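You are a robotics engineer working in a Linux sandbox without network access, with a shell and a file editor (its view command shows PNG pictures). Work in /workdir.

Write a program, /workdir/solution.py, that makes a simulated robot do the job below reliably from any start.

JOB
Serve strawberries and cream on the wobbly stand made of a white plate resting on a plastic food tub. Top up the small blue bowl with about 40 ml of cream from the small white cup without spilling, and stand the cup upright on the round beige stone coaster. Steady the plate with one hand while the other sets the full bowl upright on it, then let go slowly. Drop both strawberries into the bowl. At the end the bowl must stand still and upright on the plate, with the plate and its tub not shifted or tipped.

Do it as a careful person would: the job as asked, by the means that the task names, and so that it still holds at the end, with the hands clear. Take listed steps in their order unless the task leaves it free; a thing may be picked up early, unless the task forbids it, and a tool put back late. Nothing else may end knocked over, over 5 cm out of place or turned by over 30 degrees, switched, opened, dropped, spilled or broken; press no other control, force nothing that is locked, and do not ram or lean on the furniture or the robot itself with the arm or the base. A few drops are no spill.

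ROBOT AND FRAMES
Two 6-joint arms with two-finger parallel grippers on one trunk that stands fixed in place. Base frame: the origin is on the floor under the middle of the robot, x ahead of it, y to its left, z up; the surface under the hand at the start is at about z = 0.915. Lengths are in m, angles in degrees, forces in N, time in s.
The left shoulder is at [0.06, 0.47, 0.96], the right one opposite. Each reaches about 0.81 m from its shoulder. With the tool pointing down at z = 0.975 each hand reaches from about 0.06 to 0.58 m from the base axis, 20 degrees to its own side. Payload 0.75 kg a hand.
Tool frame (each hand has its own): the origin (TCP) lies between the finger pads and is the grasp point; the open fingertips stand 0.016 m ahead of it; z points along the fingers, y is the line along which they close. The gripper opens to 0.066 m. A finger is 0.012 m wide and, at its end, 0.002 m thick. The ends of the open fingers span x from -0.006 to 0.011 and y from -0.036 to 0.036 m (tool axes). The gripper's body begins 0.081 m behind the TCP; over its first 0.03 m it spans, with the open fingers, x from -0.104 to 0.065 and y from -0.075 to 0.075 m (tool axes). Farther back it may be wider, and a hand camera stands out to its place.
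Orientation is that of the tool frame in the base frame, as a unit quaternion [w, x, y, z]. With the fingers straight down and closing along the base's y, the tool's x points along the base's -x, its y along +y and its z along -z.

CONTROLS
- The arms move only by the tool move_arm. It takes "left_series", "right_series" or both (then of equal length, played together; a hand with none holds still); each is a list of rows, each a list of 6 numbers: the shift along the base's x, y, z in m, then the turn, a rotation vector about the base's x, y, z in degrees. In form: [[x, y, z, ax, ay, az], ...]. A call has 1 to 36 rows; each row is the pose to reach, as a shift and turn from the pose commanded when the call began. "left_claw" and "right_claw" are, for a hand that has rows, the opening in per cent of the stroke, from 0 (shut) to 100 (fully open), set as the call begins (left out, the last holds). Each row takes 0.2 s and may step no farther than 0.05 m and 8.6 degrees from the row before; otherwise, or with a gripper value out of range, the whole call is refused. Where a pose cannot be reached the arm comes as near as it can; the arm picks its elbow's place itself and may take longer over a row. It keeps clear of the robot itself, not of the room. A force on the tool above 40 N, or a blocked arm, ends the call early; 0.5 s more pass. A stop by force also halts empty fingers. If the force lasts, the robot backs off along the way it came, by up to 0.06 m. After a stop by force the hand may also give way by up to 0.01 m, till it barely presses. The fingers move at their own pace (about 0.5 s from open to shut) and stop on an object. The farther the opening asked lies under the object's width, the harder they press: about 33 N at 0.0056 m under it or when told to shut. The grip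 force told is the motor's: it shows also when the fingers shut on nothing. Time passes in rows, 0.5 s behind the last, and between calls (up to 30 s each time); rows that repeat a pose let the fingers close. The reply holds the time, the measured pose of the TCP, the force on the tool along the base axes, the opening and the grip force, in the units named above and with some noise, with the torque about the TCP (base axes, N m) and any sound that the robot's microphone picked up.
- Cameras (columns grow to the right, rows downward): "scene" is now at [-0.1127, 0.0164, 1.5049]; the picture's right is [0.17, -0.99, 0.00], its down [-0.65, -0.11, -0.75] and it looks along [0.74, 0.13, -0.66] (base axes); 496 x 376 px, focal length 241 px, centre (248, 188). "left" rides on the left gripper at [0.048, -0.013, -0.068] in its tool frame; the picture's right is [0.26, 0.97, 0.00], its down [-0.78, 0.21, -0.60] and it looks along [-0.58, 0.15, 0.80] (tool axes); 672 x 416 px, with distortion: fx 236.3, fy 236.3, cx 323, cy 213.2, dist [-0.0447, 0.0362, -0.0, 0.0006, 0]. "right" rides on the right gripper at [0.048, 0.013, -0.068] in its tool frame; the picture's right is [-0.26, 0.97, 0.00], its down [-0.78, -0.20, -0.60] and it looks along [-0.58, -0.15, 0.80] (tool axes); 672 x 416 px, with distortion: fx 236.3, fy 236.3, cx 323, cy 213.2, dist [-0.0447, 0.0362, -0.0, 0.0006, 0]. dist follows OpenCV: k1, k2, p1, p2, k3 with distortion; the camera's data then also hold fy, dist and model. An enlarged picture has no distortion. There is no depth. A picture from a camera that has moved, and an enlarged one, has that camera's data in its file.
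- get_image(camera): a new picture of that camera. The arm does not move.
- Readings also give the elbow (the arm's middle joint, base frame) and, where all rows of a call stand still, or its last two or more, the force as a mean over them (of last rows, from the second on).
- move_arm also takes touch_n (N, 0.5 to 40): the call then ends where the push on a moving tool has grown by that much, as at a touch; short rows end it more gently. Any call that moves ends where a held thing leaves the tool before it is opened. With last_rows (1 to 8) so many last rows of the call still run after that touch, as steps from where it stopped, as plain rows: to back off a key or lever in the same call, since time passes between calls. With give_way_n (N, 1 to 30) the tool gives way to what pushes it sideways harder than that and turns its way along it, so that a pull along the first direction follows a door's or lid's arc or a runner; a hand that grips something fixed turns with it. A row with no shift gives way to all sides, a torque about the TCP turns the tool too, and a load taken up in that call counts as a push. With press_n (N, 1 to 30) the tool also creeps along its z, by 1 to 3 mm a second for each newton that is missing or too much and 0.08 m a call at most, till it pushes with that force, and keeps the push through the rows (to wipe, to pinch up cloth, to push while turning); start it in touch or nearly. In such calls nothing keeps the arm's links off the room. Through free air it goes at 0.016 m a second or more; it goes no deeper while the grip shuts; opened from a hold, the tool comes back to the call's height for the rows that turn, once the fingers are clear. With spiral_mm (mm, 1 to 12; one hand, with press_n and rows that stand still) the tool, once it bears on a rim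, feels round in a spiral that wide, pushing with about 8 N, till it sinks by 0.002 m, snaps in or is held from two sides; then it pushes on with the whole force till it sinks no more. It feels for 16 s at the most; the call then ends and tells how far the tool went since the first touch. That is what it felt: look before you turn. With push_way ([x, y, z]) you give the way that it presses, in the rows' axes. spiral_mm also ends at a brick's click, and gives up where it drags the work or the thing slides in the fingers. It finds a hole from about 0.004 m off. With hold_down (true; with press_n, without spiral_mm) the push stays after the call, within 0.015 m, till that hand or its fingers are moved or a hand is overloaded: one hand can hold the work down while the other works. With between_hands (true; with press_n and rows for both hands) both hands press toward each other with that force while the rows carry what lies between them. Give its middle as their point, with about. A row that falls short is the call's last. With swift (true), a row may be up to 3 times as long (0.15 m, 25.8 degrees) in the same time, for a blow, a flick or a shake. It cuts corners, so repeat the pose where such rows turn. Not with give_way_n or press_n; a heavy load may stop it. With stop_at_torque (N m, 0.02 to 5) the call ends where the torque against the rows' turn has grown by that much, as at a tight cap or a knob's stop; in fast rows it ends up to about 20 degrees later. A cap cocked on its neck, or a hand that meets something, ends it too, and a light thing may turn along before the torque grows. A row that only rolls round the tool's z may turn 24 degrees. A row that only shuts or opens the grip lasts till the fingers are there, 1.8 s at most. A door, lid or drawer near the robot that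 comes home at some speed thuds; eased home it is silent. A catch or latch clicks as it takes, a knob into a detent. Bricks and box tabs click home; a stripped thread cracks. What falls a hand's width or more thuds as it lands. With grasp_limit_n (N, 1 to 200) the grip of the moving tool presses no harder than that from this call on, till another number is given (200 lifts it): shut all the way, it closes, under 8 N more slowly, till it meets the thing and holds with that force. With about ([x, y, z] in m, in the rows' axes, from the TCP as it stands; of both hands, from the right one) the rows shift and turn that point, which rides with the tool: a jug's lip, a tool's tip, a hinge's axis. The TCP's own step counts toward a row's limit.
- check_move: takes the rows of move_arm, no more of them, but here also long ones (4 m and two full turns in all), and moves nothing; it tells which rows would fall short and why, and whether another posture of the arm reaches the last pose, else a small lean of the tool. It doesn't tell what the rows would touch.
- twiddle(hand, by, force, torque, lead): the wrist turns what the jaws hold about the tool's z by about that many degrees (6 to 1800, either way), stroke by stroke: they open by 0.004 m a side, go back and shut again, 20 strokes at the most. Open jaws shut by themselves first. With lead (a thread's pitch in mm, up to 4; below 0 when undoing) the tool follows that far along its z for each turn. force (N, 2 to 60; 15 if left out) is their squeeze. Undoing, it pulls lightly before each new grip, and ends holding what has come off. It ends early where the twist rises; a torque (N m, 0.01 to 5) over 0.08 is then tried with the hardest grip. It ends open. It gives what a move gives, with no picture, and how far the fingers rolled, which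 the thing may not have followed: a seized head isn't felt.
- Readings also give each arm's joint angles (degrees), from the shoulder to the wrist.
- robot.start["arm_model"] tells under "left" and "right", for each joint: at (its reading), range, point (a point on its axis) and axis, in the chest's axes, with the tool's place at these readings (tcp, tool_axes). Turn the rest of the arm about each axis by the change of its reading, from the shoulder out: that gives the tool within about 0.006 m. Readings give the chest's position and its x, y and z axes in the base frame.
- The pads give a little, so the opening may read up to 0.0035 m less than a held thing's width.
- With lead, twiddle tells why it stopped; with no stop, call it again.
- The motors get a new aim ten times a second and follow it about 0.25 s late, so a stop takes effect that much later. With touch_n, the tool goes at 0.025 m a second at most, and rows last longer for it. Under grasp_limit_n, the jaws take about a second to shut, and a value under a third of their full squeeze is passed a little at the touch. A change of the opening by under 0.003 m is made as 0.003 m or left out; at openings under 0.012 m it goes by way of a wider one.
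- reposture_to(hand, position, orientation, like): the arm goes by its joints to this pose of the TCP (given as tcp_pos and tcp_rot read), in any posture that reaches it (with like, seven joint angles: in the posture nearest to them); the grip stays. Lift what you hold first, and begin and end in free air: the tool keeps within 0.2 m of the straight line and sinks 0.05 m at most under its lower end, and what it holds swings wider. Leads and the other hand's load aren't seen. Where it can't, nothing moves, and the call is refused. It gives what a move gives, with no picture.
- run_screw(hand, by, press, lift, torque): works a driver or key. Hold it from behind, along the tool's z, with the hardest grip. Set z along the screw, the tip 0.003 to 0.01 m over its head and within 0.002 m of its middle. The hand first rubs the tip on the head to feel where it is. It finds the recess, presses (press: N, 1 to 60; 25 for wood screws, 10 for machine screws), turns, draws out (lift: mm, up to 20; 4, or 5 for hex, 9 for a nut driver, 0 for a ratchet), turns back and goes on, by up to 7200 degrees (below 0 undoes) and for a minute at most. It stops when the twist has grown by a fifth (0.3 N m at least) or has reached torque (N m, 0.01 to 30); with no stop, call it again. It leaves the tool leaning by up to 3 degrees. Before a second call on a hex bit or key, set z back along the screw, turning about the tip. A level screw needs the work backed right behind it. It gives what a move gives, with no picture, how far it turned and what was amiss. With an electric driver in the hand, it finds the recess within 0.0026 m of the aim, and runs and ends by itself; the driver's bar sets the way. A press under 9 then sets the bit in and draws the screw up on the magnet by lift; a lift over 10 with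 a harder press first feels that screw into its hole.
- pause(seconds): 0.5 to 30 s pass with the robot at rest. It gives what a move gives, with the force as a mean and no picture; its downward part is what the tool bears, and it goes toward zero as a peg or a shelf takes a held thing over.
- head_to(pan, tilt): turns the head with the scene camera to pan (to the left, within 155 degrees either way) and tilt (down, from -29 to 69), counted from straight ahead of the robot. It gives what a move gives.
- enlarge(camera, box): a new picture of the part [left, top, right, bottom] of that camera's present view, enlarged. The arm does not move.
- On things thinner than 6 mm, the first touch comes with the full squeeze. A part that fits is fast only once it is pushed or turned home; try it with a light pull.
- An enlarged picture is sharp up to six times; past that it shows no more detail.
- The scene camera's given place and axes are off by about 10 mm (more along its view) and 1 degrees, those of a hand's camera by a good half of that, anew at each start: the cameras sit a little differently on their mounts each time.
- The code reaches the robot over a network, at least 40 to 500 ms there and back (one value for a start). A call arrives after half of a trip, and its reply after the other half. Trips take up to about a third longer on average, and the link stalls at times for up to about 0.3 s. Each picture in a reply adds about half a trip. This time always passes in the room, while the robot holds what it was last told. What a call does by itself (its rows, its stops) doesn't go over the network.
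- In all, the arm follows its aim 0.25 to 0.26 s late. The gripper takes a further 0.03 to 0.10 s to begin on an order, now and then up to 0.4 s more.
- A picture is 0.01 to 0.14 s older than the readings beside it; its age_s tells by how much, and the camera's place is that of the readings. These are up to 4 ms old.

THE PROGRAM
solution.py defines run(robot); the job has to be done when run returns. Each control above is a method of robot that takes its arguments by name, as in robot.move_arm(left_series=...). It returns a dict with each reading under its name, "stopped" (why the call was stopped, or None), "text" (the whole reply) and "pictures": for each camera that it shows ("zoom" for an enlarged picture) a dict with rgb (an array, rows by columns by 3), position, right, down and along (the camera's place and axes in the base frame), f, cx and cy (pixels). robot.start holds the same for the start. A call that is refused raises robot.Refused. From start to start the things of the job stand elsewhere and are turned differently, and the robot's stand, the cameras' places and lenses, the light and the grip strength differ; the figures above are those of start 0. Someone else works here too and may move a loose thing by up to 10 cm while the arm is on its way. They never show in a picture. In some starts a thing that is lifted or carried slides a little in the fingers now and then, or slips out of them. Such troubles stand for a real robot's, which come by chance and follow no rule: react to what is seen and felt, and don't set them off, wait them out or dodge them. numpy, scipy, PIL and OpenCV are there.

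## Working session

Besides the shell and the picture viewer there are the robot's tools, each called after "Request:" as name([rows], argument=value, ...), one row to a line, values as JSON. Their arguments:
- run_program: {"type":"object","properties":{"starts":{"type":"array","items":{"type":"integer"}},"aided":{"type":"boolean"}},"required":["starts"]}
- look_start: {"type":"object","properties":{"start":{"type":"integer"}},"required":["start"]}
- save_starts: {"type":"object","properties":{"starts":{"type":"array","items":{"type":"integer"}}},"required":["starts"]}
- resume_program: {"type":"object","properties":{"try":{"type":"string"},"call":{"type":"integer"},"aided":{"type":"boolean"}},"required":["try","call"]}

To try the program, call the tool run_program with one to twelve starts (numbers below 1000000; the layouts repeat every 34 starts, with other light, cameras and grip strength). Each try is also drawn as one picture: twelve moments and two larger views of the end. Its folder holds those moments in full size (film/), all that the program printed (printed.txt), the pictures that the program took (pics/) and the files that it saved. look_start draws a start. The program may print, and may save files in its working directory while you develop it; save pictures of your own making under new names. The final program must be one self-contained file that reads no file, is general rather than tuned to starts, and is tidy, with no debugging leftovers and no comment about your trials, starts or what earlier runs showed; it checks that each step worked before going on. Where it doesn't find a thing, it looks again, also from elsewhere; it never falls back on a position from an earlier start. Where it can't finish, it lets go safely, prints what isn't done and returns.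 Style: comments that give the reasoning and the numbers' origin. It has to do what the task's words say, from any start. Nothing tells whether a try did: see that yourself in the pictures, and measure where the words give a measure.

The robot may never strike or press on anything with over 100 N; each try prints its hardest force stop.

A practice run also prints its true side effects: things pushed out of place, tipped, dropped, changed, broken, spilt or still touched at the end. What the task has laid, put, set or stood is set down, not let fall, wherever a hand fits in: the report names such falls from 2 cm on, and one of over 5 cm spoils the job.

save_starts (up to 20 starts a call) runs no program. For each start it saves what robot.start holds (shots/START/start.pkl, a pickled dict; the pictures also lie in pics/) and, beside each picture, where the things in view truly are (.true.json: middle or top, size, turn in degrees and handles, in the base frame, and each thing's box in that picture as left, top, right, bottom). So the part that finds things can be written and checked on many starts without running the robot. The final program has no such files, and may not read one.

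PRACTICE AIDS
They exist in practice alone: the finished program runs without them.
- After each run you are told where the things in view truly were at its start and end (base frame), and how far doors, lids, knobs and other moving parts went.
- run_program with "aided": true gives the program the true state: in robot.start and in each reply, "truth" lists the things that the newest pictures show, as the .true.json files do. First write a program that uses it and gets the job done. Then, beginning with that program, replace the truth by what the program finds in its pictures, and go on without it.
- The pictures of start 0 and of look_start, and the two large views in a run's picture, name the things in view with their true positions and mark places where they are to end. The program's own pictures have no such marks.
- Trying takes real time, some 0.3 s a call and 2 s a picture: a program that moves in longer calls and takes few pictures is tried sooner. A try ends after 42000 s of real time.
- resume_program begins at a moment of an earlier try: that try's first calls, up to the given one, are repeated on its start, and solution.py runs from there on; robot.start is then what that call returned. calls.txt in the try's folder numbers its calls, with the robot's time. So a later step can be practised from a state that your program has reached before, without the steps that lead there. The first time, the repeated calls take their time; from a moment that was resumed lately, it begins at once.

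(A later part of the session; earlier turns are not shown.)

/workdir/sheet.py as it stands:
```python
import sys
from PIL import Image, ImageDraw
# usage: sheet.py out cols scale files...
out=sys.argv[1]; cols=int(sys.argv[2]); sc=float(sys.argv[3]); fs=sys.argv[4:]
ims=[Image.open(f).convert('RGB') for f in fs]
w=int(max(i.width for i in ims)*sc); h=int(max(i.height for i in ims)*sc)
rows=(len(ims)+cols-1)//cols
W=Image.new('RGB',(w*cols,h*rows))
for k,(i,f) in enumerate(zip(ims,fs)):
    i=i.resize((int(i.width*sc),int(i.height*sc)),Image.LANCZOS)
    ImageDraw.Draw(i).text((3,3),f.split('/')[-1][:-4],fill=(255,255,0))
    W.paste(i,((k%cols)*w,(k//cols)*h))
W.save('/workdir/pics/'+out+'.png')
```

```bash
cd /workdir; sed -n 366,412p runs/018_start47/log.txt | cut -c1-200; echo; sed -n 37,64p runs/018_start47/log.txt | cut -c1-200; grep -H "grip l 0.0000" runs/01[78]_*/log.txt | grep "> 0.01[345]\|> 0.03[48]\|> 0.0 " | cut -c1-130
```

```text
[ 343.4 c233] == drop_berry left (real 1431)
[ 343.4 c233]     pick merit -0.66
[ 348.6 c234]       truth hulled strawberry [ 489.  132. 1170.] tilt 34
[ 353.2 c235]       truth hulled strawberry [ 506.  -70. 1096.] tilt 46
[ 353.2 c235]     travel l to [ 495.1  -67.4 1107. ] [-53.  25.] q [-49.  35.  51.  -6.  29.   7.] miss [2.1 1.2 0.4] learnt [[-0.2, 0.3], [0.0, -0.2]]
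[ 353.2 c236]   f104 sight_bowl sup 0.94 seen 0.50 score 0.18/0.04 chi 1 d [ 4.6 -5.8  0.9] [ 0.  -0.   0.1 -0.4  1.9 -0.9]
[ 353.2 c236]     l error [-8.4 -4.8 -0.8] [ 0.1  0.1 -0.5  1.8  1.7 -0.7] tcp [ 497.6  -69.2 1101.9] [-53.  27.]
[ 355.5 c237]       truth hulled strawberry [ 501.  -68. 1079.] tilt 48
[ 355.5 c237]     line l to [ 495.1  -67.4 1082. ] [-53.  25.] miss [-1.2 -1.3  3.7] [-0.5  0.  -0.2]
[ 356.8 c238]       truth hulled strawberry [ 502.  -66. 1076.] tilt 48
[ 356.8 c238]     line l to [ 495.1  -67.4 1082. ] [-53.  25.] miss [0.3 0.5 1.2] [-0.1 -0.2  0.3]
[ 356.8 c239]   f105 sight_bowl sup 0.93 seen 0.60 score 0.20/0.20 chi 1 d [ 0.5 -0.9 -0.3] [-0.  -0.  -0.1  0.3  0.3  0.3]
[ 356.8 c239]     l error [-7.9 -5.7 -1.1] [ 0.1  0.1 -0.6  2.1  2.1 -0.4] tcp [ 493.6  -66.6 1082.4] [-52.  25.]
[ 359.0 c240]       truth hulled strawberry [ 501.  -67. 1056.] tilt 48
[ 359.0 c240]     line l to [ 495.1  -67.4 1062. ] [-53.  25.] miss [-1.  -0.9  0.1] [ 0.1 -0.1 -0.5]
[ 359.0 c240]     load 0.0294 slid 0.0 firm True [ 8.3 -1.2 21. ] foot [ 502.5  -81.4 1045.7] axis [-24.4  32.3]
[ 360.2 c241]       truth hulled strawberry [ 519.  -95. 1013.] tilt 82
[ 360.2 c241]     grip l 0.0450 -> 0.0454 0.0 tcp [ 495.4  -67.1 1061.9]
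[ 362.9 c242]       truth hulled strawberry [ 519.  -95. 1013.] tilt 73
[ 362.9 c242]     line l to [ 495.1  -67.4 1107. ] [-53.  25.] miss [0.2 1.7 2.2] [ 0.4 -0.8  0.1]
[ 362.9 c243] == add_berry (real 1505)
[ 362.9 c243] == tuck right (real 1505)
[ 362.9 c243] == take_berry left strawberry (real 1505)
[ 362.9 c243] == introduce left (real 1505)
[ 362.9 c243] TROUBLE in pick there is no room for the hand
[ 362.9 c243] == take_stock (real 1505)
[ 362.9 c243] == tuck left (real 1505)
[ 373.9 c245]     travel l to [ 190.3  514.7 1142.1] [21. 90.] q [ 20. -37. 106.   0. 111.   0.] miss [ 1.7  1.  -0.8] learnt [[-0.3, 0.1], [-0.0, 0.0]]
[ 373.9 c245] == tuck right (real 1534)
[ 373.9 c246]   f106 locate_plate sup 0.89 seen 0.82 score 0.28/0.27 chi 0 d [ 0.8  0.4 -0.9] 
[ 373.9 c246]     located plate True [503.2 -88.9 978. ] vs truth [-7.8 -0.9]
[ 373.9 c247]   f107 locate_coast sup 0.86 seen 0.51 score 0.16/0.15 chi 0 d [-0.1  0.1  1.2] 
[ 373.9 c247]     located coaster True [ 664.8 -219.9  915. ] vs truth [-5.2  0.1]
[ 373.9 c248]   f108 locate_bowl sup 0.83 seen 1.00 score 0.27/0.27 chi 0 d [-0.1 -0.   1.1] 
[ 373.9 c248]     located bowl True [504.6 -82.4 984.5] vs truth [-8.4 -0.4]
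[ 373.9 c249]   f109 locate_cup sup 0.94 seen 1.00 score 0.35/0.09 chi 6 d [ 0.2 -0.   5. ] 
[ 373.9 c249]     located cup True [ 664.6 -219.5  922. ] vs truth [-8.4  0.5]
[ 373.9 c250]   f110 locate_straw sup 0.40 seen 1.00 score 0.13/0.07 chi 1 d [-17.8  16.4  -0.3] 
[ 373.9 c252]   f111 seek_straw sup 0.99 seen 1.00 score 0.38/0.20 chi 0 d [ 8.1  4.8 -1. ] 
[ 373.9 c252]     located strawberry True [496.1 152.8 915. ] vs truth [-3.9  2.8]
[ 373.9 c252] == add_berry (real 1545)
[ 373.9 c252] == tuck right (real 1545)
[ 373.9 c252] == take_berry left strawberry (real 1545)
[ 373.9 c252] == introduce left (real 1545)
[ 373.9 c252]     pick merit -0.02
[ 373.9 c252] == approach left strawberry     (real 1545)
[ 378.0 c253]     grip l 0.0520 -> 0.0524 0.1 tcp [ 191.5  516.1 1141. ]

[  29.8 c29] == approach right cup     (real 125)
[  35.1 c30]     grip r 0.0660 -> 0.066 0.0 tcp [ 361.4 -180.5 1150.1]
[  42.3 c31]     travel r to [ 555.3 -274.  1012.7] [-45.  46.] q [ 35.  31.  65. -44.  79.  87.] miss [-0.7  1.  -2.7] learnt [[-0.0, 0.2], [-0.1, -0.3]]
[  42.3 c32]   f013 review_coast sup 0.77 seen 0.36 score 0.09/0.09 chi 0 d [ 1.9 -0.3  0.2] 
[  42.3 c34]   f014 seek_coast sup 0.74 seen 0.35 score 0.09/0.03 chi 0 d [4.1 7.3 0.3] 
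[  42.3 c35]   f015 seek_coast sup 0.34 seen 0.57 score 0.04/0.04 chi 0 d [-1.1  1.4 -0.1] 
[  42.3 c36]   f016 review_bowl sup 0.96 seen 1.00 score 0.36/0.36 chi 1 d [-0.3  0.1  1.7] 
[  42.3 c37]   f017 review_cup sup 0.89 seen 0.26 score 0.08/0.01 chi 1 d [  7.  -16.1   0.9] 
[  42.3 c39]   f018 sight_cup sup 0.86 seen 1.00 score 0.30/0.03 chi 3 d [-2.2 15.7 -0.4] [ 0.7  0.1  0.1 -0.3 -0.8  1.6]
[  42.3 c39]     r error [-15.7  17.4  -1.1] [ 1.   0.   0.1 -3.9 -1.1  0. ] tcp [ 551.7 -250.7 1009.9] [-43.  46.]
[  48.2 c40]     line r to [ 572.5 -291.2  987.6] [-45.  46.] miss [-0.4  0.3 -0.3] [ 0.4  0.  -0.1]
[  48.2 c41]   f019 sight_cup sup 0.84 seen 1.00 score 0.28/0.28 chi 0 d [ 2.   0.3 -0.4] [ 0.1  0.  -0.1  0.1  0.3  0.2]
[  48.2 c41]     r error [-13.7  17.7  -1.4] [ 1.1  0.  -0.  -3.9 -0.8  0.2] tcp [ 572.7 -291.3  988.4] [-45.  46.]
[  51.6 c42]     line r to [ 584.8 -303.5  969.6] [-45.  46.] miss [0.2 0.7 0.7] [ 0.2 -0.1 -0.1]
[  51.6 c43]   f020 sight_cup sup 0.75 seen 1.00 score 0.26/0.26 chi 0 d [ 0.3  0.  -0. ] [ 0.  -0.  -0.   0.   0.1 -0. ]
[  51.6 c43]     r error [-13.4  17.7  -1.4] [ 1.1 -0.  -0.  -3.8 -0.7  0.1] tcp [ 584.3 -303.5  971.5] [-45.  46.]
[  54.1 c44]     line r to [ 584.8 -303.5  969.6] [-45.  46.] miss [ 0.4 -0.7  0.1] [-0.3 -0.2 -0.1]
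[  54.1 c45]   f021 sight_cup sup 0.74 seen 1.00 score 0.25/0.24 chi 0 d [ 0.  -0.1  0. ] [-0.  0. -0.  0. -0. -0.]
[  54.1 c45]     r error [-13.4  17.6  -1.4] [ 1.1 -0.  -0.  -3.8 -0.8  0.1] tcp [ 584.4 -305.3  970.5] [-45.  46.]
[  57.2 c46]     line r to [ 599.5 -318.2  948. ] [-45.  46.] miss [-0.8  0.7 -0.2] [-0.1 -0.   0.1]
[  59.5 c47]     grip r 0.0000 -> 0.0569 33.3 tcp [ 598.8 -317.5  947.9]
[  59.5 c48]   f022 fit_load sup 0.93 seen 0.67 score 0.23/0.16 chi 0 d [-0.8 -0.4  0.3] [ 0.  -1.  -0.1]
[  59.5 c48]     load 0.0569 slid 0.4 firm True [23.2  0.6 23.8] foot [ 598.3 -318.3  915.4] axis [ 0.8 -0.7]
[  62.5 c49]       truth toothpick cup [ 610. -332.  980.] tilt 1
[  62.5 c49]     line r to [ 598.9 -318.3  993.6] [-45.  45.] miss [-0.6  1.1 -5.1] [0.1 0.9 0.2]
[  62.5 c50]       truth toothpick cup [ 610. -332.  981.] tilt 1
[  62.5 c50]   f023 fit_load sup 1.00 seen 0.67 score 0.24/0.24 chi 0 d [0. 0. 0.] [ 0.   0.1 -0. ]
[  62.5 c50]     load 0.0569 slid 0.4 firm True [23.2  0.6 23.8] foot [ 597.5 -318.   956.4] axis [1.  0.1]
runs/018_start36/log.txt:[ 353.4 c215]     grip l 0.0000 -> 0.0144 0.0 tcp [ 380.4  322.9 1022.3]
runs/018_start37/log.txt:[ 338.2 c201]     grip l 0.0000 -> 0.0139 0.0 tcp [ 348.9  385.9 1021.1]
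runs/018_start38/log.txt:[ 324.8 c194]     grip l 0.0000 -> 0.0151 0.1 tcp [ 459.7  287.5 1021.3]
runs/018_start43/log.txt:[ 329.2 c194]     grip l 0.0000 -> 0.0 6.5 tcp [ 465.6  284.2 1025.8]
runs/018_start43/log.txt:[ 382.0 c226]     grip l 0.0000 -> 0.0343 3.5 tcp [439.3 259.3 938.4]
runs/018_start45/log.txt:[ 328.7 c200]     grip l 0.0000 -> 0.0145 0.1 tcp [ 459.9  280.4 1022.8]
runs/018_start46/log.txt:[ 372.2 c206]     grip l 0.0000 -> 0.0141 0.0 tcp [ 381.7  384.9 1026.3]
runs/018_start48/log.txt:[ 343.6 c214]     grip l 0.0000 -> 0.0389 1.3 tcp [395.5 327.  938.6]
```

```bash
cd /workdir; sed -n 1,17p runs/018_start47/log.txt | cut -c1-200; echo; sed -n 344,365p runs/018_start47/log.txt | cut -c1-200; echo; sed -n 395,446p runs/018_start48/log.txt | cut -c1-200
```

```text
[   0.0 c0] INJECT plan [np.str_('bowl'), np.str_('cup'), np.str_('pour')]
[   0.0 c0] == survey (real 0)
[  11.9 c10]   f001 seek_plate sup 0.90 seen 1.00 score 0.35/0.05 chi 2 d [13.4 -6.1 -0.5] [ 0.  -0.3  0.  -1.2  0. ]
[  11.9 c10]     located plate True [501.4 -90.1 978. ] vs truth [-8.6 -0.1]
[  11.9 c12]   f002 seek_coast sup 0.80 seen 0.76 score 0.21/0.03 chi 1 d [-5.7  7.7  1.3] 
[  11.9 c12]     located coaster True [ 666.3 -220.3  915. ] vs truth [-3.7 -0.3]
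[  11.9 c14]   f003 seek_bowl sup 0.96 seen 1.00 score 0.36/0.08 chi 1 d [-5.9  2.6  1.5] 
[  11.9 c14]     located bowl True [ 410.1 -321.4  915. ] vs truth [-8.9 -0.4]
[  11.9 c16]   f004 seek_cup sup 0.81 seen 1.00 score 0.27/0.07 chi 4 d [-12.9   7.2   3.6] 
[  11.9 c16]     located cup True [ 603.1 -332.8  915. ] vs truth [-7.9  0.2]
[  11.9 c18]   f005 seek_straw sup 0.94 seen 1.00 score 0.36/0.36 chi 0 d [ 1.1 -1.8 -0.8] 
[  11.9 c18]     located strawberry True [465.1 274.2 915. ] vs truth [-4.9  4.2]
[  11.9 c20]   f006 seek_straw sup 0.98 seen 1.00 score 0.38/0.20 chi 0 d [ 8.   4.7 -1. ] 
[  11.9 c20]     located strawberry True [496.  152.7 915. ] vs truth [-4.   2.7]
[  11.9 c22]   f007 find_television sup 0.78 seen 1.00 score 0.30/0.20 chi 0 d [-1.9  6.6 -0. ] 
[  11.9 c22]     tv [  -5.2 -305.3] head [-0.2  3.8  2.7] [ 1.2 -0.2  0.1]
[  11.9 c22] == top_up_bowl (real 69)

[ 320.9 c223] == add_berry (real 1370)
[ 320.9 c224]   f100 locate_straw sup 0.93 seen 1.00 score 0.35/0.35 chi 0 d [ 0.2  0.2 -0.9] 
[ 320.9 c224]     located strawberry True [465.5 274.2 915. ] vs truth [-4.5  4.2]
[ 320.9 c224] == tuck right (real 1372)
[ 320.9 c224] == take_berry left strawberry (real 1372)
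[ 320.9 c224] == introduce left (real 1372)
[ 320.9 c224]     pick merit -0.00
[ 320.9 c224] == approach left strawberry     (real 1372)
[ 323.1 c225]     grip l 0.0520 -> 0.0523 0.0 tcp [ 452.1   38.7 1078.3]
[ 329.5 c226]     travel l to [ 437.6  285.7 1022.3] [-23.  70.] q [-26.   0.  99.   1.  61.  -4.] miss [-0.3  0.2  0.4] learnt [[0.0, 0.2], [0.1, -0.1]]
[ 329.5 c227]   f101 review_straw sup 0.92 seen 1.00 score 0.35/0.35 chi 0 d [-0.  0. -1.] 
[ 329.5 c228]   f102 sight_straw sup 1.00 seen 1.00 score 0.36/0.12 chi 1 d [-5.6  5.  -1.1] [ 0.3 -0.1 -0.1  0.5 -1.1 -0.4]
[ 329.5 c228]     l error [-12.9   1.4  -0.9] [ 0.1 -0.1 -0.4  2.   0.2  0.1] tcp [ 435.8  292.5 1024.9] [-21.  69.]
[ 332.9 c229]     line l to [451.8 279.8 980. ] [-23.  70.] miss [-0.9 -0.2 -0.4] [-0.1  0.2  0.2]
[ 332.9 c230]   f103 sight_straw sup 1.00 seen 1.00 score 0.35/0.35 chi 1 d [-0.1 -0.4 -0.8] [-0.   0.2 -0.1  0.2 -0.3  0.2]
[ 332.9 c230]     l error [-13.    1.   -1.7] [ 0.   0.1 -0.5  2.2 -0.1  0.2] tcp [451.5 279.4 978.5] [-23.  70.]
[ 335.8 c231]     line l to [466.  274.  937.7] [-23.  70.] miss [ 0.3  0.8 -0.3] [-0.  -0.  -0.3]
[ 339.4 c232]       truth hulled strawberry [471. 273. 933.] tilt 0
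[ 339.4 c232]     grip l 0.0000 -> 0.0294 4.5 tcp [466.5 275.  937.6]
[ 343.4 c233]       truth hulled strawberry [ 442.  282. 1015.] tilt 0
[ 343.4 c233]     line l to [ 437.6  285.7 1022.3] [-23.  70.] miss [ 0.1 -0.5 -1.9] [0.1 0.4 0.3]
[ 343.4 c233]     load 0.0294 slid 0.0 firm True [ 8.3 -1.2 21. ] foot [436.6 284.3 997.8] axis [ 0.4 -0. ]

[ 334.8 c209]     l error [20.5 -3.   2.8] [ 0.7  0.4 -0.9 -0.   2.   0.2] tcp [393.3 318.2 974.6] [65. 78.]
[ 336.7 c210]     line l to [391.9 320.7 981.8] [60. 80.] miss [ 0.1  0.3 -0.8] [-0.1  0.2  0.1]
[ 336.7 c211]   f112 sight_straw sup 1.00 seen 1.00 score 0.34/0.34 chi 0 d [-1.  -2.7  0.2] [-0.   0.  -0.   0.8  0.1  0.1]
[ 336.7 c211]     l error [19.5 -5.8  3. ] [ 0.6  0.5 -0.9  0.7  2.1  0.3] tcp [392.5 320.3 981.2] [60. 79.]
[ 339.4 c212]     line l to [395.8 327.4 937.5] [60. 80.] miss [ 0.2 -0.9  1.3] [ 0.2 -0.3 -0.1]
[ 340.5 c213]     line l to [395.8 327.4 937.5] [60. 80.] miss [ 0.3 -0.6  1.1] [-0.2  0.  -0.2]
[ 343.6 c214]     grip l 0.0000 -> 0.0389 1.3 tcp [395.5 327.  938.6]
[ 347.4 c215]       truth hulled strawberry [ 362.  306. 1018.] tilt 2
[ 347.4 c215]     line l to [ 388.   313.9 1026.1] [60. 80.] miss [-0.2  0.7 -1.8] [ 0.   0.3 -0.2]
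[ 347.4 c215] TROUBLE in check_load the strawberry is not in the hand
[ 347.4 c215] == take_stock (real 1378)
[ 347.4 c215] == tuck left (real 1378)
[ 352.0 c216]       truth hulled strawberry [ 196.  509. 1135.] tilt 3
[ 352.0 c216]     travel l to [ 217.8  514.5 1146.2] [21. 90.] q [ 20. -37. 106.   0. 111.  -0.] miss [-1.2  0.8  0. ] learnt [[-0.1, 0.2], [-0.1, 0.0]]
[ 352.0 c216] == tuck right (real 1392)
[ 352.0 c217]   f113 locate_plate sup 0.88 seen 0.85 score 0.29/0.28 chi 0 d [ 0.2 -0.1 -1.1] 
[ 352.0 c217]     located plate True [429.7 -37.3 978. ] vs truth [19.7  1.7]
[ 352.0 c218]   f114 locate_coast sup 0.89 seen 0.64 score 0.20/0.20 chi 0 d [-0.3  0.1  1.3] 
[ 352.0 c218]     located coaster True [ 590.1 -169.7  915. ] vs truth [20.1  0.3]
[ 352.0 c219]   f115 locate_bowl sup 0.94 seen 1.00 score 0.30/0.30 chi 0 d [ 0.1 -0.   0. ] 
[ 352.0 c219]     located bowl True [426.8 -33.9 984.5] vs truth [18.8  2.1]
[ 352.0 c220]   f116 locate_cup sup 0.96 seen 1.00 score 0.37/0.36 chi 3 d [ 0.2 -0.1  3.6] 
[ 352.0 c220]     located cup True [ 596.7 -178.   922. ] vs truth [18.7  0. ]
[ 352.0 c222]   f117 seek_straw sup 0.71 seen 1.00 score 0.26/0.26 chi 0 d [-3.1 -6.2 -0.4] 
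[ 352.0 c222]     located strawberry True [ 780.9 -538.2  915. ] vs truth [ 380.9 -738.2]
[ 352.0 c223]   f118 locate_straw sup 0.91 seen 1.00 score 0.35/0.35 chi 0 d [-0.  -0.1 -1. ] 
[ 352.0 c223]     located strawberry True [424.5 204.2 915. ] vs truth [24.5  4.2]
[ 352.0 c223] == add_berry (real 1401)
[ 352.0 c223] == tuck right (real 1402)
[ 352.0 c223] == take_berry left strawberry (real 1402)
[ 352.0 c223] == introduce left (real 1402)
[ 352.0 c223] TROUBLE in pick there is no room for the hand
[ 352.0 c223] == take_stock (real 1402)
[ 352.0 c223] == tuck left (real 1402)
[ 352.0 c223] == tuck right (real 1402)
[ 352.0 c224]       truth hulled strawberry [ 196.  509. 1134.] tilt 3
[ 352.0 c224]   f119 locate_plate sup 0.92 seen 0.85 score 0.30/0.30 chi 0 d [-0.4  0.1 -0.6] 
[ 352.0 c224]     located plate True [429.3 -37.3 978. ] vs truth [19.3  1.7]
[ 352.0 c225]   f120 locate_coast sup 0.88 seen 0.65 score 0.20/0.20 chi 0 d [ 0.1 -0.   1.4] 
[ 352.0 c225]     located coaster True [ 590.2 -169.8  915. ] vs truth [20.2  0.2]
[ 352.0 c226]   f121 locate_bowl sup 0.95 seen 1.00 score 0.30/0.30 chi 0 d [ 0.1 -0.  -0.1] 
[ 352.0 c226]     located bowl True [426.9 -33.9 984.5] vs truth [18.9  2.1]
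[ 352.0 c227]   f122 locate_cup sup 0.96 seen 1.00 score 0.37/0.37 chi 3 d [ 0.1 -0.   3.6] 
[ 352.0 c227]     located cup True [ 596.7 -178.   922. ] vs truth [18.7  0. ]
[ 352.0 c228]   f123 locate_straw sup 0.72 seen 1.00 score 0.26/0.26 chi 0 d [-0.5  0.6 -0.3] 
[ 352.0 c228]     located strawberry True [ 780.4 -537.7  915. ] vs truth [ 380.4 -737.7]
[ 352.0 c229]   f124 locate_straw sup 0.91 seen 1.00 score 0.35/0.35 chi 0 d [-0.   0.1 -1. ] 
[ 352.0 c229]     located strawberry True [424.5 204.3 915. ] vs truth [24.5  4.3]
[ 352.0 c229] == add_berry (real 1410)
[ 352.0 c229] == tuck right (real 1411)
[ 352.0 c229] == take_berry left strawberry (real 1411)
[ 352.0 c229] == introduce left (real 1411)
```

```bash
cd /workdir; sed -n 218,258p runs/018_start47/log.txt | cut -c1-200; ls runs/018_start47/*.jpg | sed -n 52,80p | tr '\n' ' '
```

```text
[ 207.9 c130] TROUBLE in approach the bowl has been moved
[ 207.9 c130] == take_stock (real 918)
[ 207.9 c130] == tuck right (real 918)
[ 214.1 c131]     travel r to [ 188.2 -514.8 1140.3] [-21.  90.] q [-20. -37. 106.  -0. 111.   0.] miss [0.4 0.1 0.7] learnt [[-0.1, 0.1], [-0.1, -0.0]]
[ 214.1 c132]   f059 locate_plate sup 0.88 seen 0.95 score 0.32/0.31 chi 0 d [ 1.1  0.9 -0.3] 
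[ 214.1 c132]     located plate True [502.4 -89.2 978. ] vs truth [-8.6 -0.2]
[ 214.1 c133]   f060 locate_coast sup 0.88 seen 0.53 score 0.17/0.17 chi 0 d [-1.1  0.2  1.4] 
[ 214.1 c133]     located coaster True [ 664.9 -220.   915. ] vs truth [-5.1  0. ]
[ 214.1 c134]   f061 locate_bowl sup 0.97 seen 1.00 score 0.36/0.36 chi 0 d [-0.3  0.1  1.3] 
[ 214.1 c134]     located bowl True [ 410.3 -321.5  915. ] vs truth [-8.7 -0.5]
[ 214.1 c135]   f062 locate_cup sup 0.96 seen 1.00 score 0.37/0.08 chi 6 d [ 0.2 -0.   5. ] 
[ 214.1 c135]     located cup True [ 664.5 -219.4  922. ] vs truth [-8.5  0.6]
[ 214.1 c136]   f063 locate_straw sup 0.97 seen 0.24 score 0.09/0.09 chi 0 d [-0.5 -0.7 -0. ] 
[ 214.1 c138]   f064 seek_straw sup 0.59 seen 1.00 score 0.22/0.17 chi 0 d [10.9 -4.7  0.8] 
[ 214.1 c139]   f065 seek_straw sup 0.46 seen 1.00 score 0.13/0.13 chi 0 d [-4.6 -3.9  0.3] 
[ 214.1 c140]   f066 seek_straw sup 0.97 seen 0.24 score 0.09/0.00 chi 1 d [32.6  5.3  0.1] 
[ 214.1 c141]   f067 seek_straw sup 0.44 seen 1.00 score 0.14/0.12 chi 1 d [ 8.7 21.1  0.1] 
[ 218.8 c142]       truth food tub [510. -89. 945.] tilt 0
[ 218.8 c145]   f068 seek_straw sup 1.00 seen 0.28 score 0.11/0.03 chi 1 d [25.9 17.8  0.1] 
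[ 218.8 c146]   f069 seek_straw sup 0.64 seen 1.00 score 0.23/0.15 chi 1 d [19.5 -8.5  0.2] 
[ 218.8 c147]   f070 seek_straw sup 0.49 seen 1.00 score 0.17/0.13 chi 2 d [ 22.7 -27.9   1. ] 
[ 218.8 c148]   f071 seek_straw sup 0.98 seen 0.28 score 0.11/0.10 chi 0 d [-5.9  1.9 -0. ] 
[ 222.4 c152]   f072 seek_straw sup 0.62 seen 1.00 score 0.22/0.10 chi 0 d [10.2  3.4  0. ] 
[ 222.4 c153]   f073 seek_straw sup 0.40 seen 1.00 score 0.13/0.13 chi 0 d [-3.2  1.3 -0.2] 
[ 222.4 c154]   f074 seek_straw sup 0.34 seen 1.00 score 0.12/0.05 chi 0 d [ 0.3 13.2 -0.1] 
[ 222.4 c155]   f075 seek_straw sup 0.53 seen 1.00 score 0.19/0.16 chi 0 d [ 5.2  3.7 -0.3] 
[ 225.7 c159]   f076 seek_straw sup 0.60 seen 1.00 score 0.21/0.14 chi 0 d [ 8.9 -5.   0.2] 
[ 225.7 c160]   f077 seek_straw sup 0.51 seen 1.00 score 0.16/0.14 chi 0 d [  2.3 -16.7  -0.1] 
[ 225.7 c161]   f078 seek_straw sup 0.47 seen 1.00 score 0.16/0.15 chi 0 d [9.9 4.5 0.4] 
[ 225.7 c162]   f079 seek_straw sup 0.37 seen 1.00 score 0.13/0.12 chi 0 d [ 1.   0.3 -0.1] 
[ 228.9 c164]     located strawberry False [465.3 274.  915. ] vs truth [-4.7  4. ]
[ 228.9 c165]   f080 locate_straw sup 0.97 seen 0.22 score 0.08/0.08 chi 0 d [-0.9  0.9 -0. ] 
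[ 228.9 c167]   f081 seek_straw sup 0.62 seen 1.00 score 0.22/0.17 chi 0 d [11.3 -4.8  0.7] 
[ 228.9 c168]   f082 seek_straw sup 0.97 seen 0.22 score 0.08/0.00 chi 1 d [23.2 13.4  0.1] 
[ 228.9 c169]   f083 seek_straw sup 0.47 seen 1.00 score 0.17/0.17 chi 0 d [10.6 -1.4 -0.4] 
[ 228.9 c170]   f084 seek_straw sup 0.48 seen 1.00 score 0.17/0.13 chi 1 d [ 15.  -11.9   0.9] 
[ 232.6 c174]   f085 seek_straw sup 0.98 seen 0.26 score 0.10/0.05 chi 1 d [25.  17.2  0.1] 
[ 232.6 c175]   f086 seek_straw sup 0.65 seen 1.00 score 0.23/0.15 chi 0 d [19.  -8.6  0.2] 
[ 235.3 c177]     located strawberry True [ 875.  -580.6  915. ] vs truth [ 375.  -730.6]
[ 235.3 c177] == serve_bowl (real 1053)
[ 235.3 c177] == take_bowl  (real 1053)
runs/018_start47/f052_sight_plate.jpg runs/018_start47/f053_sight_plate.jpg runs/018_start47/f054_sight_plate.jpg runs/018_start47/f055_sight_plate.jpg runs/018_start47/f056_review_plate.jpg runs/018_start47/f057_review_bowl.jpg runs/018_start47/f058_seek_bowl.jpg runs/018_start47/f059_locate_plate.jpg runs/018_start47/f060_locate_coast.jpg runs/018_start47/f061_locate_bowl.jpg runs/018_start47/f062_locate_cup.jpg runs/018_start47/f063_locate_straw.jpg runs/018_start47/f064_seek_straw.jpg runs/018_start47/f065_seek_straw.jpg runs/018_start47/f066_seek_straw.jpg runs/018_start47/f067_seek_straw.jpg runs/018_start47/f068_seek_straw.jpg runs/018_start47/f069_seek_straw.jpg runs/018_start47/f070_seek_straw.jpg runs/018_start47/f071_seek_straw.jpg runs/018_start47/f072_seek_straw.jpg runs/018_start47/f073_seek_straw.jpg runs/018_start47/f074_seek_straw.jpg runs/018_start47/f075_seek_straw.jpg runs/018_start47/f076_seek_straw.jpg runs/018_start47/f077_seek_straw.jpg runs/018_start47/f078_seek_straw.jpg runs/018_start47/f079_seek_straw.jpg runs/018_start47/f080_locate_straw.jpg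 
```

```bash
cd /workdir; for f in runs/01[678]_*/log.txt; do grep -B1 "located strawberry True" $f | grep -v "^--" | paste - - | awk -v f=$f '{for(i=1;i<=NF;i++) if($i=="sup") {s=$(i+1); sn=$(i+3); sc=$(i+5)}; print s, sn, sc, $(NF-1), $NF}'; done | sort -n | head -30; echo; grep -h "seek_straw\|locate_straw\|review_straw" runs/01[678]_*/log.txt | awk '{for(i=1;i<=NF;i++) if($i=="sup") print int($(i+1)*20)/20}' | sort -n | uniq -c
```

```text
0.65 1.00 0.23/0.15 375. -730.6]
0.68 1.00 0.25/0.25 380.8 -738.1]
0.69 1.00 0.26/0.25 380.5 -737.7]
0.71 1.00 0.26/0.26 380.9 -738.2]
0.72 1.00 0.26/0.26 380.4 -737.7]
0.80 0.64 0.20/0.18 [16.6 -0.4]
0.81 1.00 0.31/0.13 [27.5 13.5]
0.84 1.00 0.32/0.32 [-3.6 19.9]
0.86 1.00 0.33/0.33 [29.3 5.9]
0.86 1.00 0.33/0.33 [29.3 6.2]
0.86 1.00 0.33/0.33 [29.9 13.5]
0.86 1.00 0.33/0.33 [30. 13.5]
0.87 1.00 0.33/0.33 [24.8 5.5]
0.88 1.00 0.34/0.34 1. ]
0.88 1.00 0.34/0.34 [15.5 1.7]
0.88 1.00 0.34/0.34 [17.9 14.3]
0.89 1.00 0.34/0.34 [-3.8 3.1]
0.89 1.00 0.34/0.34 [-3.8 3.2]
0.89 1.00 0.34/0.34 [-5.8 1.3]
0.89 1.00 0.34/0.34 [-5.8 1.3]
0.89 1.00 0.34/0.34 [20.7 11.9]
0.89 1.00 0.35/0.34 [-5.7 1.4]
0.89 1.00 0.35/0.35 [-5.7 1.4]
0.89 1.00 0.35/0.35 [24.6 13.1]
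0.90 1.00 0.35/0.18 [29.8 13.7]
0.90 1.00 0.35/0.34 13. ]
0.90 1.00 0.35/0.34 [-4. 2.9]
0.90 1.00 0.35/0.34 [-4. 3.]
0.90 1.00 0.35/0.34 [24.7 13.1]
0.90 1.00 0.35/0.34 [25.2 14.7]

      1 0.1
      1 0.15
      1 0.3
      1 0.35
      3 0.4
      5 0.45
      2 0.5
      1 0.55
      4 0.6
      3 0.65
      2 0.7
      6 0.8
     42 0.85
    190 0.9
     49 0.95
      4 1
```

```bash
cd /workdir; for f in runs/018_start{36,37,38,43,45,46}/log.txt; do echo $f; grep -A200 "INJECT slip" $f | grep "straw" | grep -v "==\|truth hulled" | head -8 | cut -c1-140; done
```

```text
runs/018_start36/log.txt
[ 367.1 c221] TROUBLE in check_load the strawberry is not in the hand
[ 380.6 c231]   f107 seek_straw sup 0.95 seen 1.00 score 0.36/0.36 chi 0 d [ 3.  -2.1 -0.3] 
[ 380.6 c231]     located strawberry True [379.  321.9 915. ] vs truth [ 36.  -11.1]
[ 380.6 c232]   f108 locate_straw sup 0.93 seen 1.00 score 0.36/0.36 chi 0 d [-0.   0.2 -1.1] 
[ 380.6 c232]     located strawberry True [438.7 189.6 915. ] vs truth [ 38.7 -10.4]
[ 388.6 c235]   f109 review_straw sup 0.91 seen 1.00 score 0.35/0.35 chi 0 d [ 0.3  0.4 -0.2] 
[ 388.6 c236]   f110 review_straw sup 0.90 seen 1.00 score 0.35/0.35 chi 0 d [ 0.1 -0.1 -1.1] 
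[ 388.6 c237]   f111 sight_straw sup 0.97 seen 1.00 score 0.35/0.35 chi 0 d [-1.6  0.5  2. ] [ 0.  -0.1 -0.4  0.2 -0.2  0. ]
runs/018_start37/log.txt
[ 352.2 c207] TROUBLE in check_load the strawberry is not in the hand
[ 365.1 c217]   f113 seek_straw sup 0.94 seen 1.00 score 0.36/0.36 chi 0 d [ 0.6  3.5 -0.2] 
[ 365.1 c217]     located strawberry True [344.6 383.5 915. ] vs truth [4.6 5.5]
[ 365.1 c218]   f114 locate_straw sup 0.90 seen 1.00 score 0.35/0.35 chi 0 d [-0.  0. -1.] 
[ 365.1 c218]     located strawberry True [410.5 257.6 915. ] vs truth [10.5  7.6]
[ 373.8 c221]   f115 review_straw sup 0.95 seen 1.00 score 0.36/0.36 chi 0 d [ 0.1  0.1 -0.2] 
[ 373.8 c222]   f116 review_straw sup 0.92 seen 1.00 score 0.35/0.35 chi 0 d [ 0.1  0.  -1. ] 
[ 373.8 c223]   f117 sight_straw sup 0.97 seen 1.00 score 0.36/0.36 chi 0 d [-2.3  1.4  1.9] [ 0.1 -0.  -0.4  0.1  0.  -0.3]
runs/018_start38/log.txt
[ 339.3 c200] TROUBLE in check_load the strawberry is not in the hand
[ 354.2 c210]   f128 seek_straw sup 0.98 seen 1.00 score 0.37/0.37 chi 0 d [ 0.3  3.1 -0.3] 
[ 354.2 c210]     located strawberry True [456.3 287.1 915. ] vs truth [13.3  5.1]
[ 354.2 c211]   f129 locate_straw sup 0.91 seen 1.00 score 0.35/0.35 chi 0 d [-0.1 -0.  -0.8] 
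[ 354.2 c211]     located strawberry True [517.1 155.2 915. ] vs truth [17.1  5.2]
[ 363.5 c214]   f130 review_straw sup 0.98 seen 1.00 score 0.37/0.37 chi 0 d [ 0.   0.  -0.3] 
[ 363.5 c215]   f131 review_straw sup 0.93 seen 1.00 score 0.36/0.36 chi 0 d [ 0.   0.  -0.8] 
[ 363.5 c216]   f132 sight_straw sup 1.00 seen 1.00 score 0.36/0.36 chi 1 d [-3.6  2.1  2.7] [ 0.1 -0.4 -0.4  0.7  0.3 -0.2]
runs/018_start43/log.txt
[ 345.6 c202] TROUBLE in check_load the strawberry is not in the hand
[ 359.9 c212]   f099 seek_straw sup 0.99 seen 1.00 score 0.36/0.36 chi 0 d [ 6.8  7.6 -0.3] 
[ 359.9 c212]     located strawberry True [438.8 259.6 915. ] vs truth [12.8 15.6]
[ 359.9 c213]   f100 locate_straw sup 0.90 seen 1.00 score 0.35/0.35 chi 0 d [-0.1  0.  -1. ] 
[ 359.9 c213]     located strawberry True [512.  162.8 915. ] vs truth [12.  12.8]
[ 368.6 c216]   f101 review_straw sup 0.98 seen 1.00 score 0.36/0.36 chi 0 d [ 0.2  0.1 -0.4] 
[ 368.6 c217]   f102 review_straw sup 0.91 seen 1.00 score 0.35/0.35 chi 0 d [ 0. -0. -1.] 
[ 368.6 c218]   f103 sight_straw sup 0.95 seen 1.00 score 0.35/0.35 chi 0 d [-3.9  1.8  1.4] [ 0.2 -0.2 -0.2  0.4  0.   0. ]
runs/018_start45/log.txt
[ 343.4 c206] TROUBLE in check_load the strawberry is not in the hand
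[ 358.6 c216]   f100 seek_straw sup 1.00 seen 1.00 score 0.34/0.34 chi 0 d [ 3.5 -1.1 -0.5] 
[ 358.6 c216]     located strawberry True [451.5 274.9 915. ] vs truth [17.5  3.9]
[ 358.6 c217]   f101 locate_straw sup 0.93 seen 1.00 score 0.36/0.36 chi 0 d [-0.3 -0.2 -1. ] 
[ 358.6 c217]     located strawberry True [516.2 148.6 915. ] vs truth [16.2 -1.4]
[ 367.9 c220]   f102 review_straw sup 1.00 seen 1.00 score 0.34/0.34 chi 0 d [-0.4 -0.3 -0.4] 
[ 367.9 c221]   f103 review_straw sup 0.93 seen 1.00 score 0.36/0.36 chi 0 d [-0.   0.1 -0.9] 
[ 367.9 c222]   f104 sight_straw sup 0.96 seen 1.00 score 0.34/0.11 chi 0 d [1.4 5.6 1.2] [ 0.1 -0.1 -0.1  1.4 -0.2 -0.4]
runs/018_start46/log.txt
[ 385.6 c211] TROUBLE in check_load the strawberry is not in the hand
[ 398.9 c221]   f095 seek_straw sup 0.94 seen 1.00 score 0.36/0.36 chi 0 d [ 1.1  3.  -0.1] 
[ 398.9 c221]     located strawberry True [377.1 383.  915. ] vs truth [22.1 12. ]
[ 398.9 c222]   f096 locate_straw sup 0.89 seen 1.00 score 0.35/0.35 chi 0 d [-0.   0.  -0.9] 
[ 398.9 c222]     located strawberry True [424.6 263.1 915. ] vs truth [24.6 13.1]
[ 410.0 c225]   f097 review_straw sup 0.94 seen 1.00 score 0.36/0.36 chi 0 d [-0.1  0.  -0.1] 
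[ 410.0 c226]   f098 review_straw sup 0.90 seen 1.00 score 0.35/0.34 chi 0 d [ 0.  -0.  -0.9] 
[ 410.0 c227]   f099 sight_straw sup 0.97 seen 1.00 score 0.35/0.35 chi 0 d [0.  3.2 1.7] [ 0.   0.  -0.3  0.1 -0.5 -0.2]
```

```bash
cd /workdir; python3 sheet.py a 4 0.7 runs/018_start47/f064*.jpg runs/018_start47/f065*.jpg runs/018_start47/f067*.jpg runs/018_start47/f086*.jpg runs/018_start48/f117*.jpg runs/018_start48/f118*.jpg runs/018_start47/f063*.jpg runs/018_start47/f078*.jpg; ls runs/018_start47/pics | head -30; cat dev/v8.py | head -40
```

```text
000_left.json
000_left.png
000_right.json
000_right.png
000_scene.json
000_scene.png
010_scene.json
010_scene.png
011_zoom.json
011_zoom.png
012_zoom.json
012_zoom.png
013_zoom.json
013_zoom.png
014_zoom.json
014_zoom.png
015_zoom.json
015_zoom.png
016_zoom.json
016_zoom.png
017_zoom.json
017_zoom.png
018_zoom.json
018_zoom.png
019_zoom.json
019_zoom.png
020_zoom.json
020_zoom.png
021_zoom.json
021_zoom.png
exec(open('v5.py').read().split("ims=[]; which")[0])
R='../runs/009_start16/pics/'
cases=[(s,zooms(s)[1],CUP,0) for s in (0,5,6,10,12,30)]+[(16,R+'014_zoom',CUP,0),(16,R+'070_zoom',CUP,1),(0,'../runs/006_start0/pics/007_zoom',CUP,1)]+[(s,zooms(s)[1],BOWL,0) for s in (0,5,6,10,12,30)]+[(16,n,BOWL,0) for n in(R+'013_zoom',R+'183_zoom','../runs/012_start16/pics/121_zoom','../runs/012_start16/pics/120_zoom','../runs/011_start16/pics/131_zoom')]
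for s,n,T,hand in cases:
    v=View(vis0.load(n)); p=foot(s,T)
    f=Fit(lambda x:v.moved(x,v.eye),T.at(p),np.zeros(6),spread(.03,.03,.012,*[.05 if hand else .017]*3),.05*v.focal/v.depth(p),T.rough,4)
    I=CUP_INSIDE if T is CUP else BOWL_INSIDE
    l=cream_level(f.view_of(f.mean),p,I); print(s,T.name,round(f.support,2),l and round(l*1000,2),l and round(volume(I,.003,l)*1e6,1))
```

View /workdir/pics/a.png

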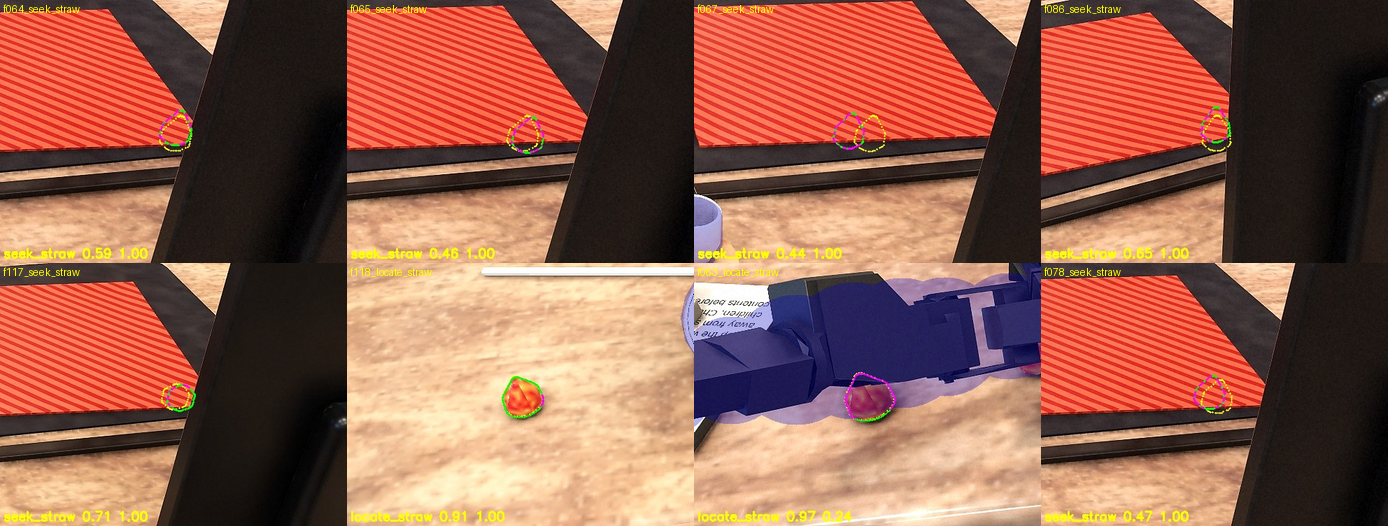

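```bash
cd /workdir/dev; mkdir -p old/c14; cp p*.py wrap.py inject.py old/c14/; head -20 v5.py; cat ld.py; grep -n "def load" -A12 vis0.py
```

```text
import os,sys,pickle,json,glob,time
exec(open('p1_geom.py').read()+open('p2_vision.py').read()+open('dbg.py').read())
np.set_printoptions(precision=1,suppress=True,linewidth=200)
def truth(s,name):
    d=json.load(open(f'../shots/{s}/pics/000_scene.true.json')); d=d if isinstance(d,list) else d['things']
    return [np.array(t['centre']) for t in d if name in t['name']]
def foot(s,T,k=0):
    L=truth(s,{PLATE:'side plate',CUP:'toothpick cup',BOWL:'meal bowl',COASTER:'coaster',BERRY:'strawberry'}[T])
    if not L: return None
    p=sorted(L,key=lambda p:p[1])[k]; p[2]=.978 if T is PLATE else .915; return p
def zooms(s): return [n[:-4] for n in sorted(glob.glob(f'../runs/007_start{s}/pics/*zoom.png'))]
rng=np.random.default_rng(0)
def test(label,s,n,T,p,hand,sd=.008,k=6):
    v=View(vis0.load(n)); res=[]
    def fit(w,search):
        if hand: return Fit(lambda x:w.moved(x,w.eye+w.axes[2]*.08),T.at(p),np.zeros(6),spread(.015,.015,.012,.05,.05,.05),search*w.focal/w.depth(p),T.rough,8)
        return Fit(lambda x:w.moved(x,w.eye),T.at(p),np.zeros(6),spread(.03,.03,.012,.017,.017,.017),search*w.focal/w.depth(p),T.rough)
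    t=time.time(); f=fit(v,.05); t=time.time()-t; base=f.view_of(f.mean)
    best=f
    for i in range(k):
exec(open('f1.py').read().split("if __name__")[0])
def restore(path):
    st=pickle.load(open(path,'rb')); j=Job(type('R',(),dict(start=ST))); sc=j.scene
    items=[sc.plate,sc.coaster,sc.bowl,sc.cup,*sc.berries]
    for it,(f,s) in zip(items,st['feet']): it.foot,it.sure=f,s
    for a,d in zip(j.arms,st['arms']):
        for k,v in d.items():
            if k not in('cams','ld'): setattr(a,k,v)
        if d['ld']: a.load=Load(items[d['ld'][0]],*d['ld'][1:3])
    sc.television=st['tv']; j.head.whole=type('V',(),dict(eye=np.array([-.11,-.02,1.505])))
    for k,v in st['job'].items(): setattr(j,k,v)
    return j
5:def load(path):
6-    p=json.load(open(path+'.json')); p={k:(np.array(v) if isinstance(v,list) else v) for k,v in p.items()}
7-    p['rgb']=np.array(Image.open(path+'.png').convert('RGB')); return p
8-class View:
9-    def __init__(s,p):
10-        s.rgb=p['rgb'].astype(np.float32); s.pos=np.array(p['position'],float)
11-        s.axes=Rot.from_matrix(np.array([p['right'],p['down'],p['along']])).as_matrix()
12-        s.f=np.array([p['f'],p.get('fy',p['f'])]); s.c=np.array([p['cx'],p['cy']]); s.dist=np.array(p.get('dist',np.zeros(5)),float)
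13-    def moved(s,x):
14-        v=copy.copy(s); v.pos=s.pos+x[:3]; v.axes=s.axes@Rot.from_rotvec(x[3:6]).as_matrix().T; return v
15-    def project(s,P):
16-        d=(np.asarray(P)-s.pos)@s.axes.T; x,y=d[...,0]/d[...,2],d[...,1]/d[...,2]
17-        k1,k2,p1,p2,k3=s.dist; r2=x*x+y*y; g=1+r2*(k1+r2*(k2+r2*k3))
```

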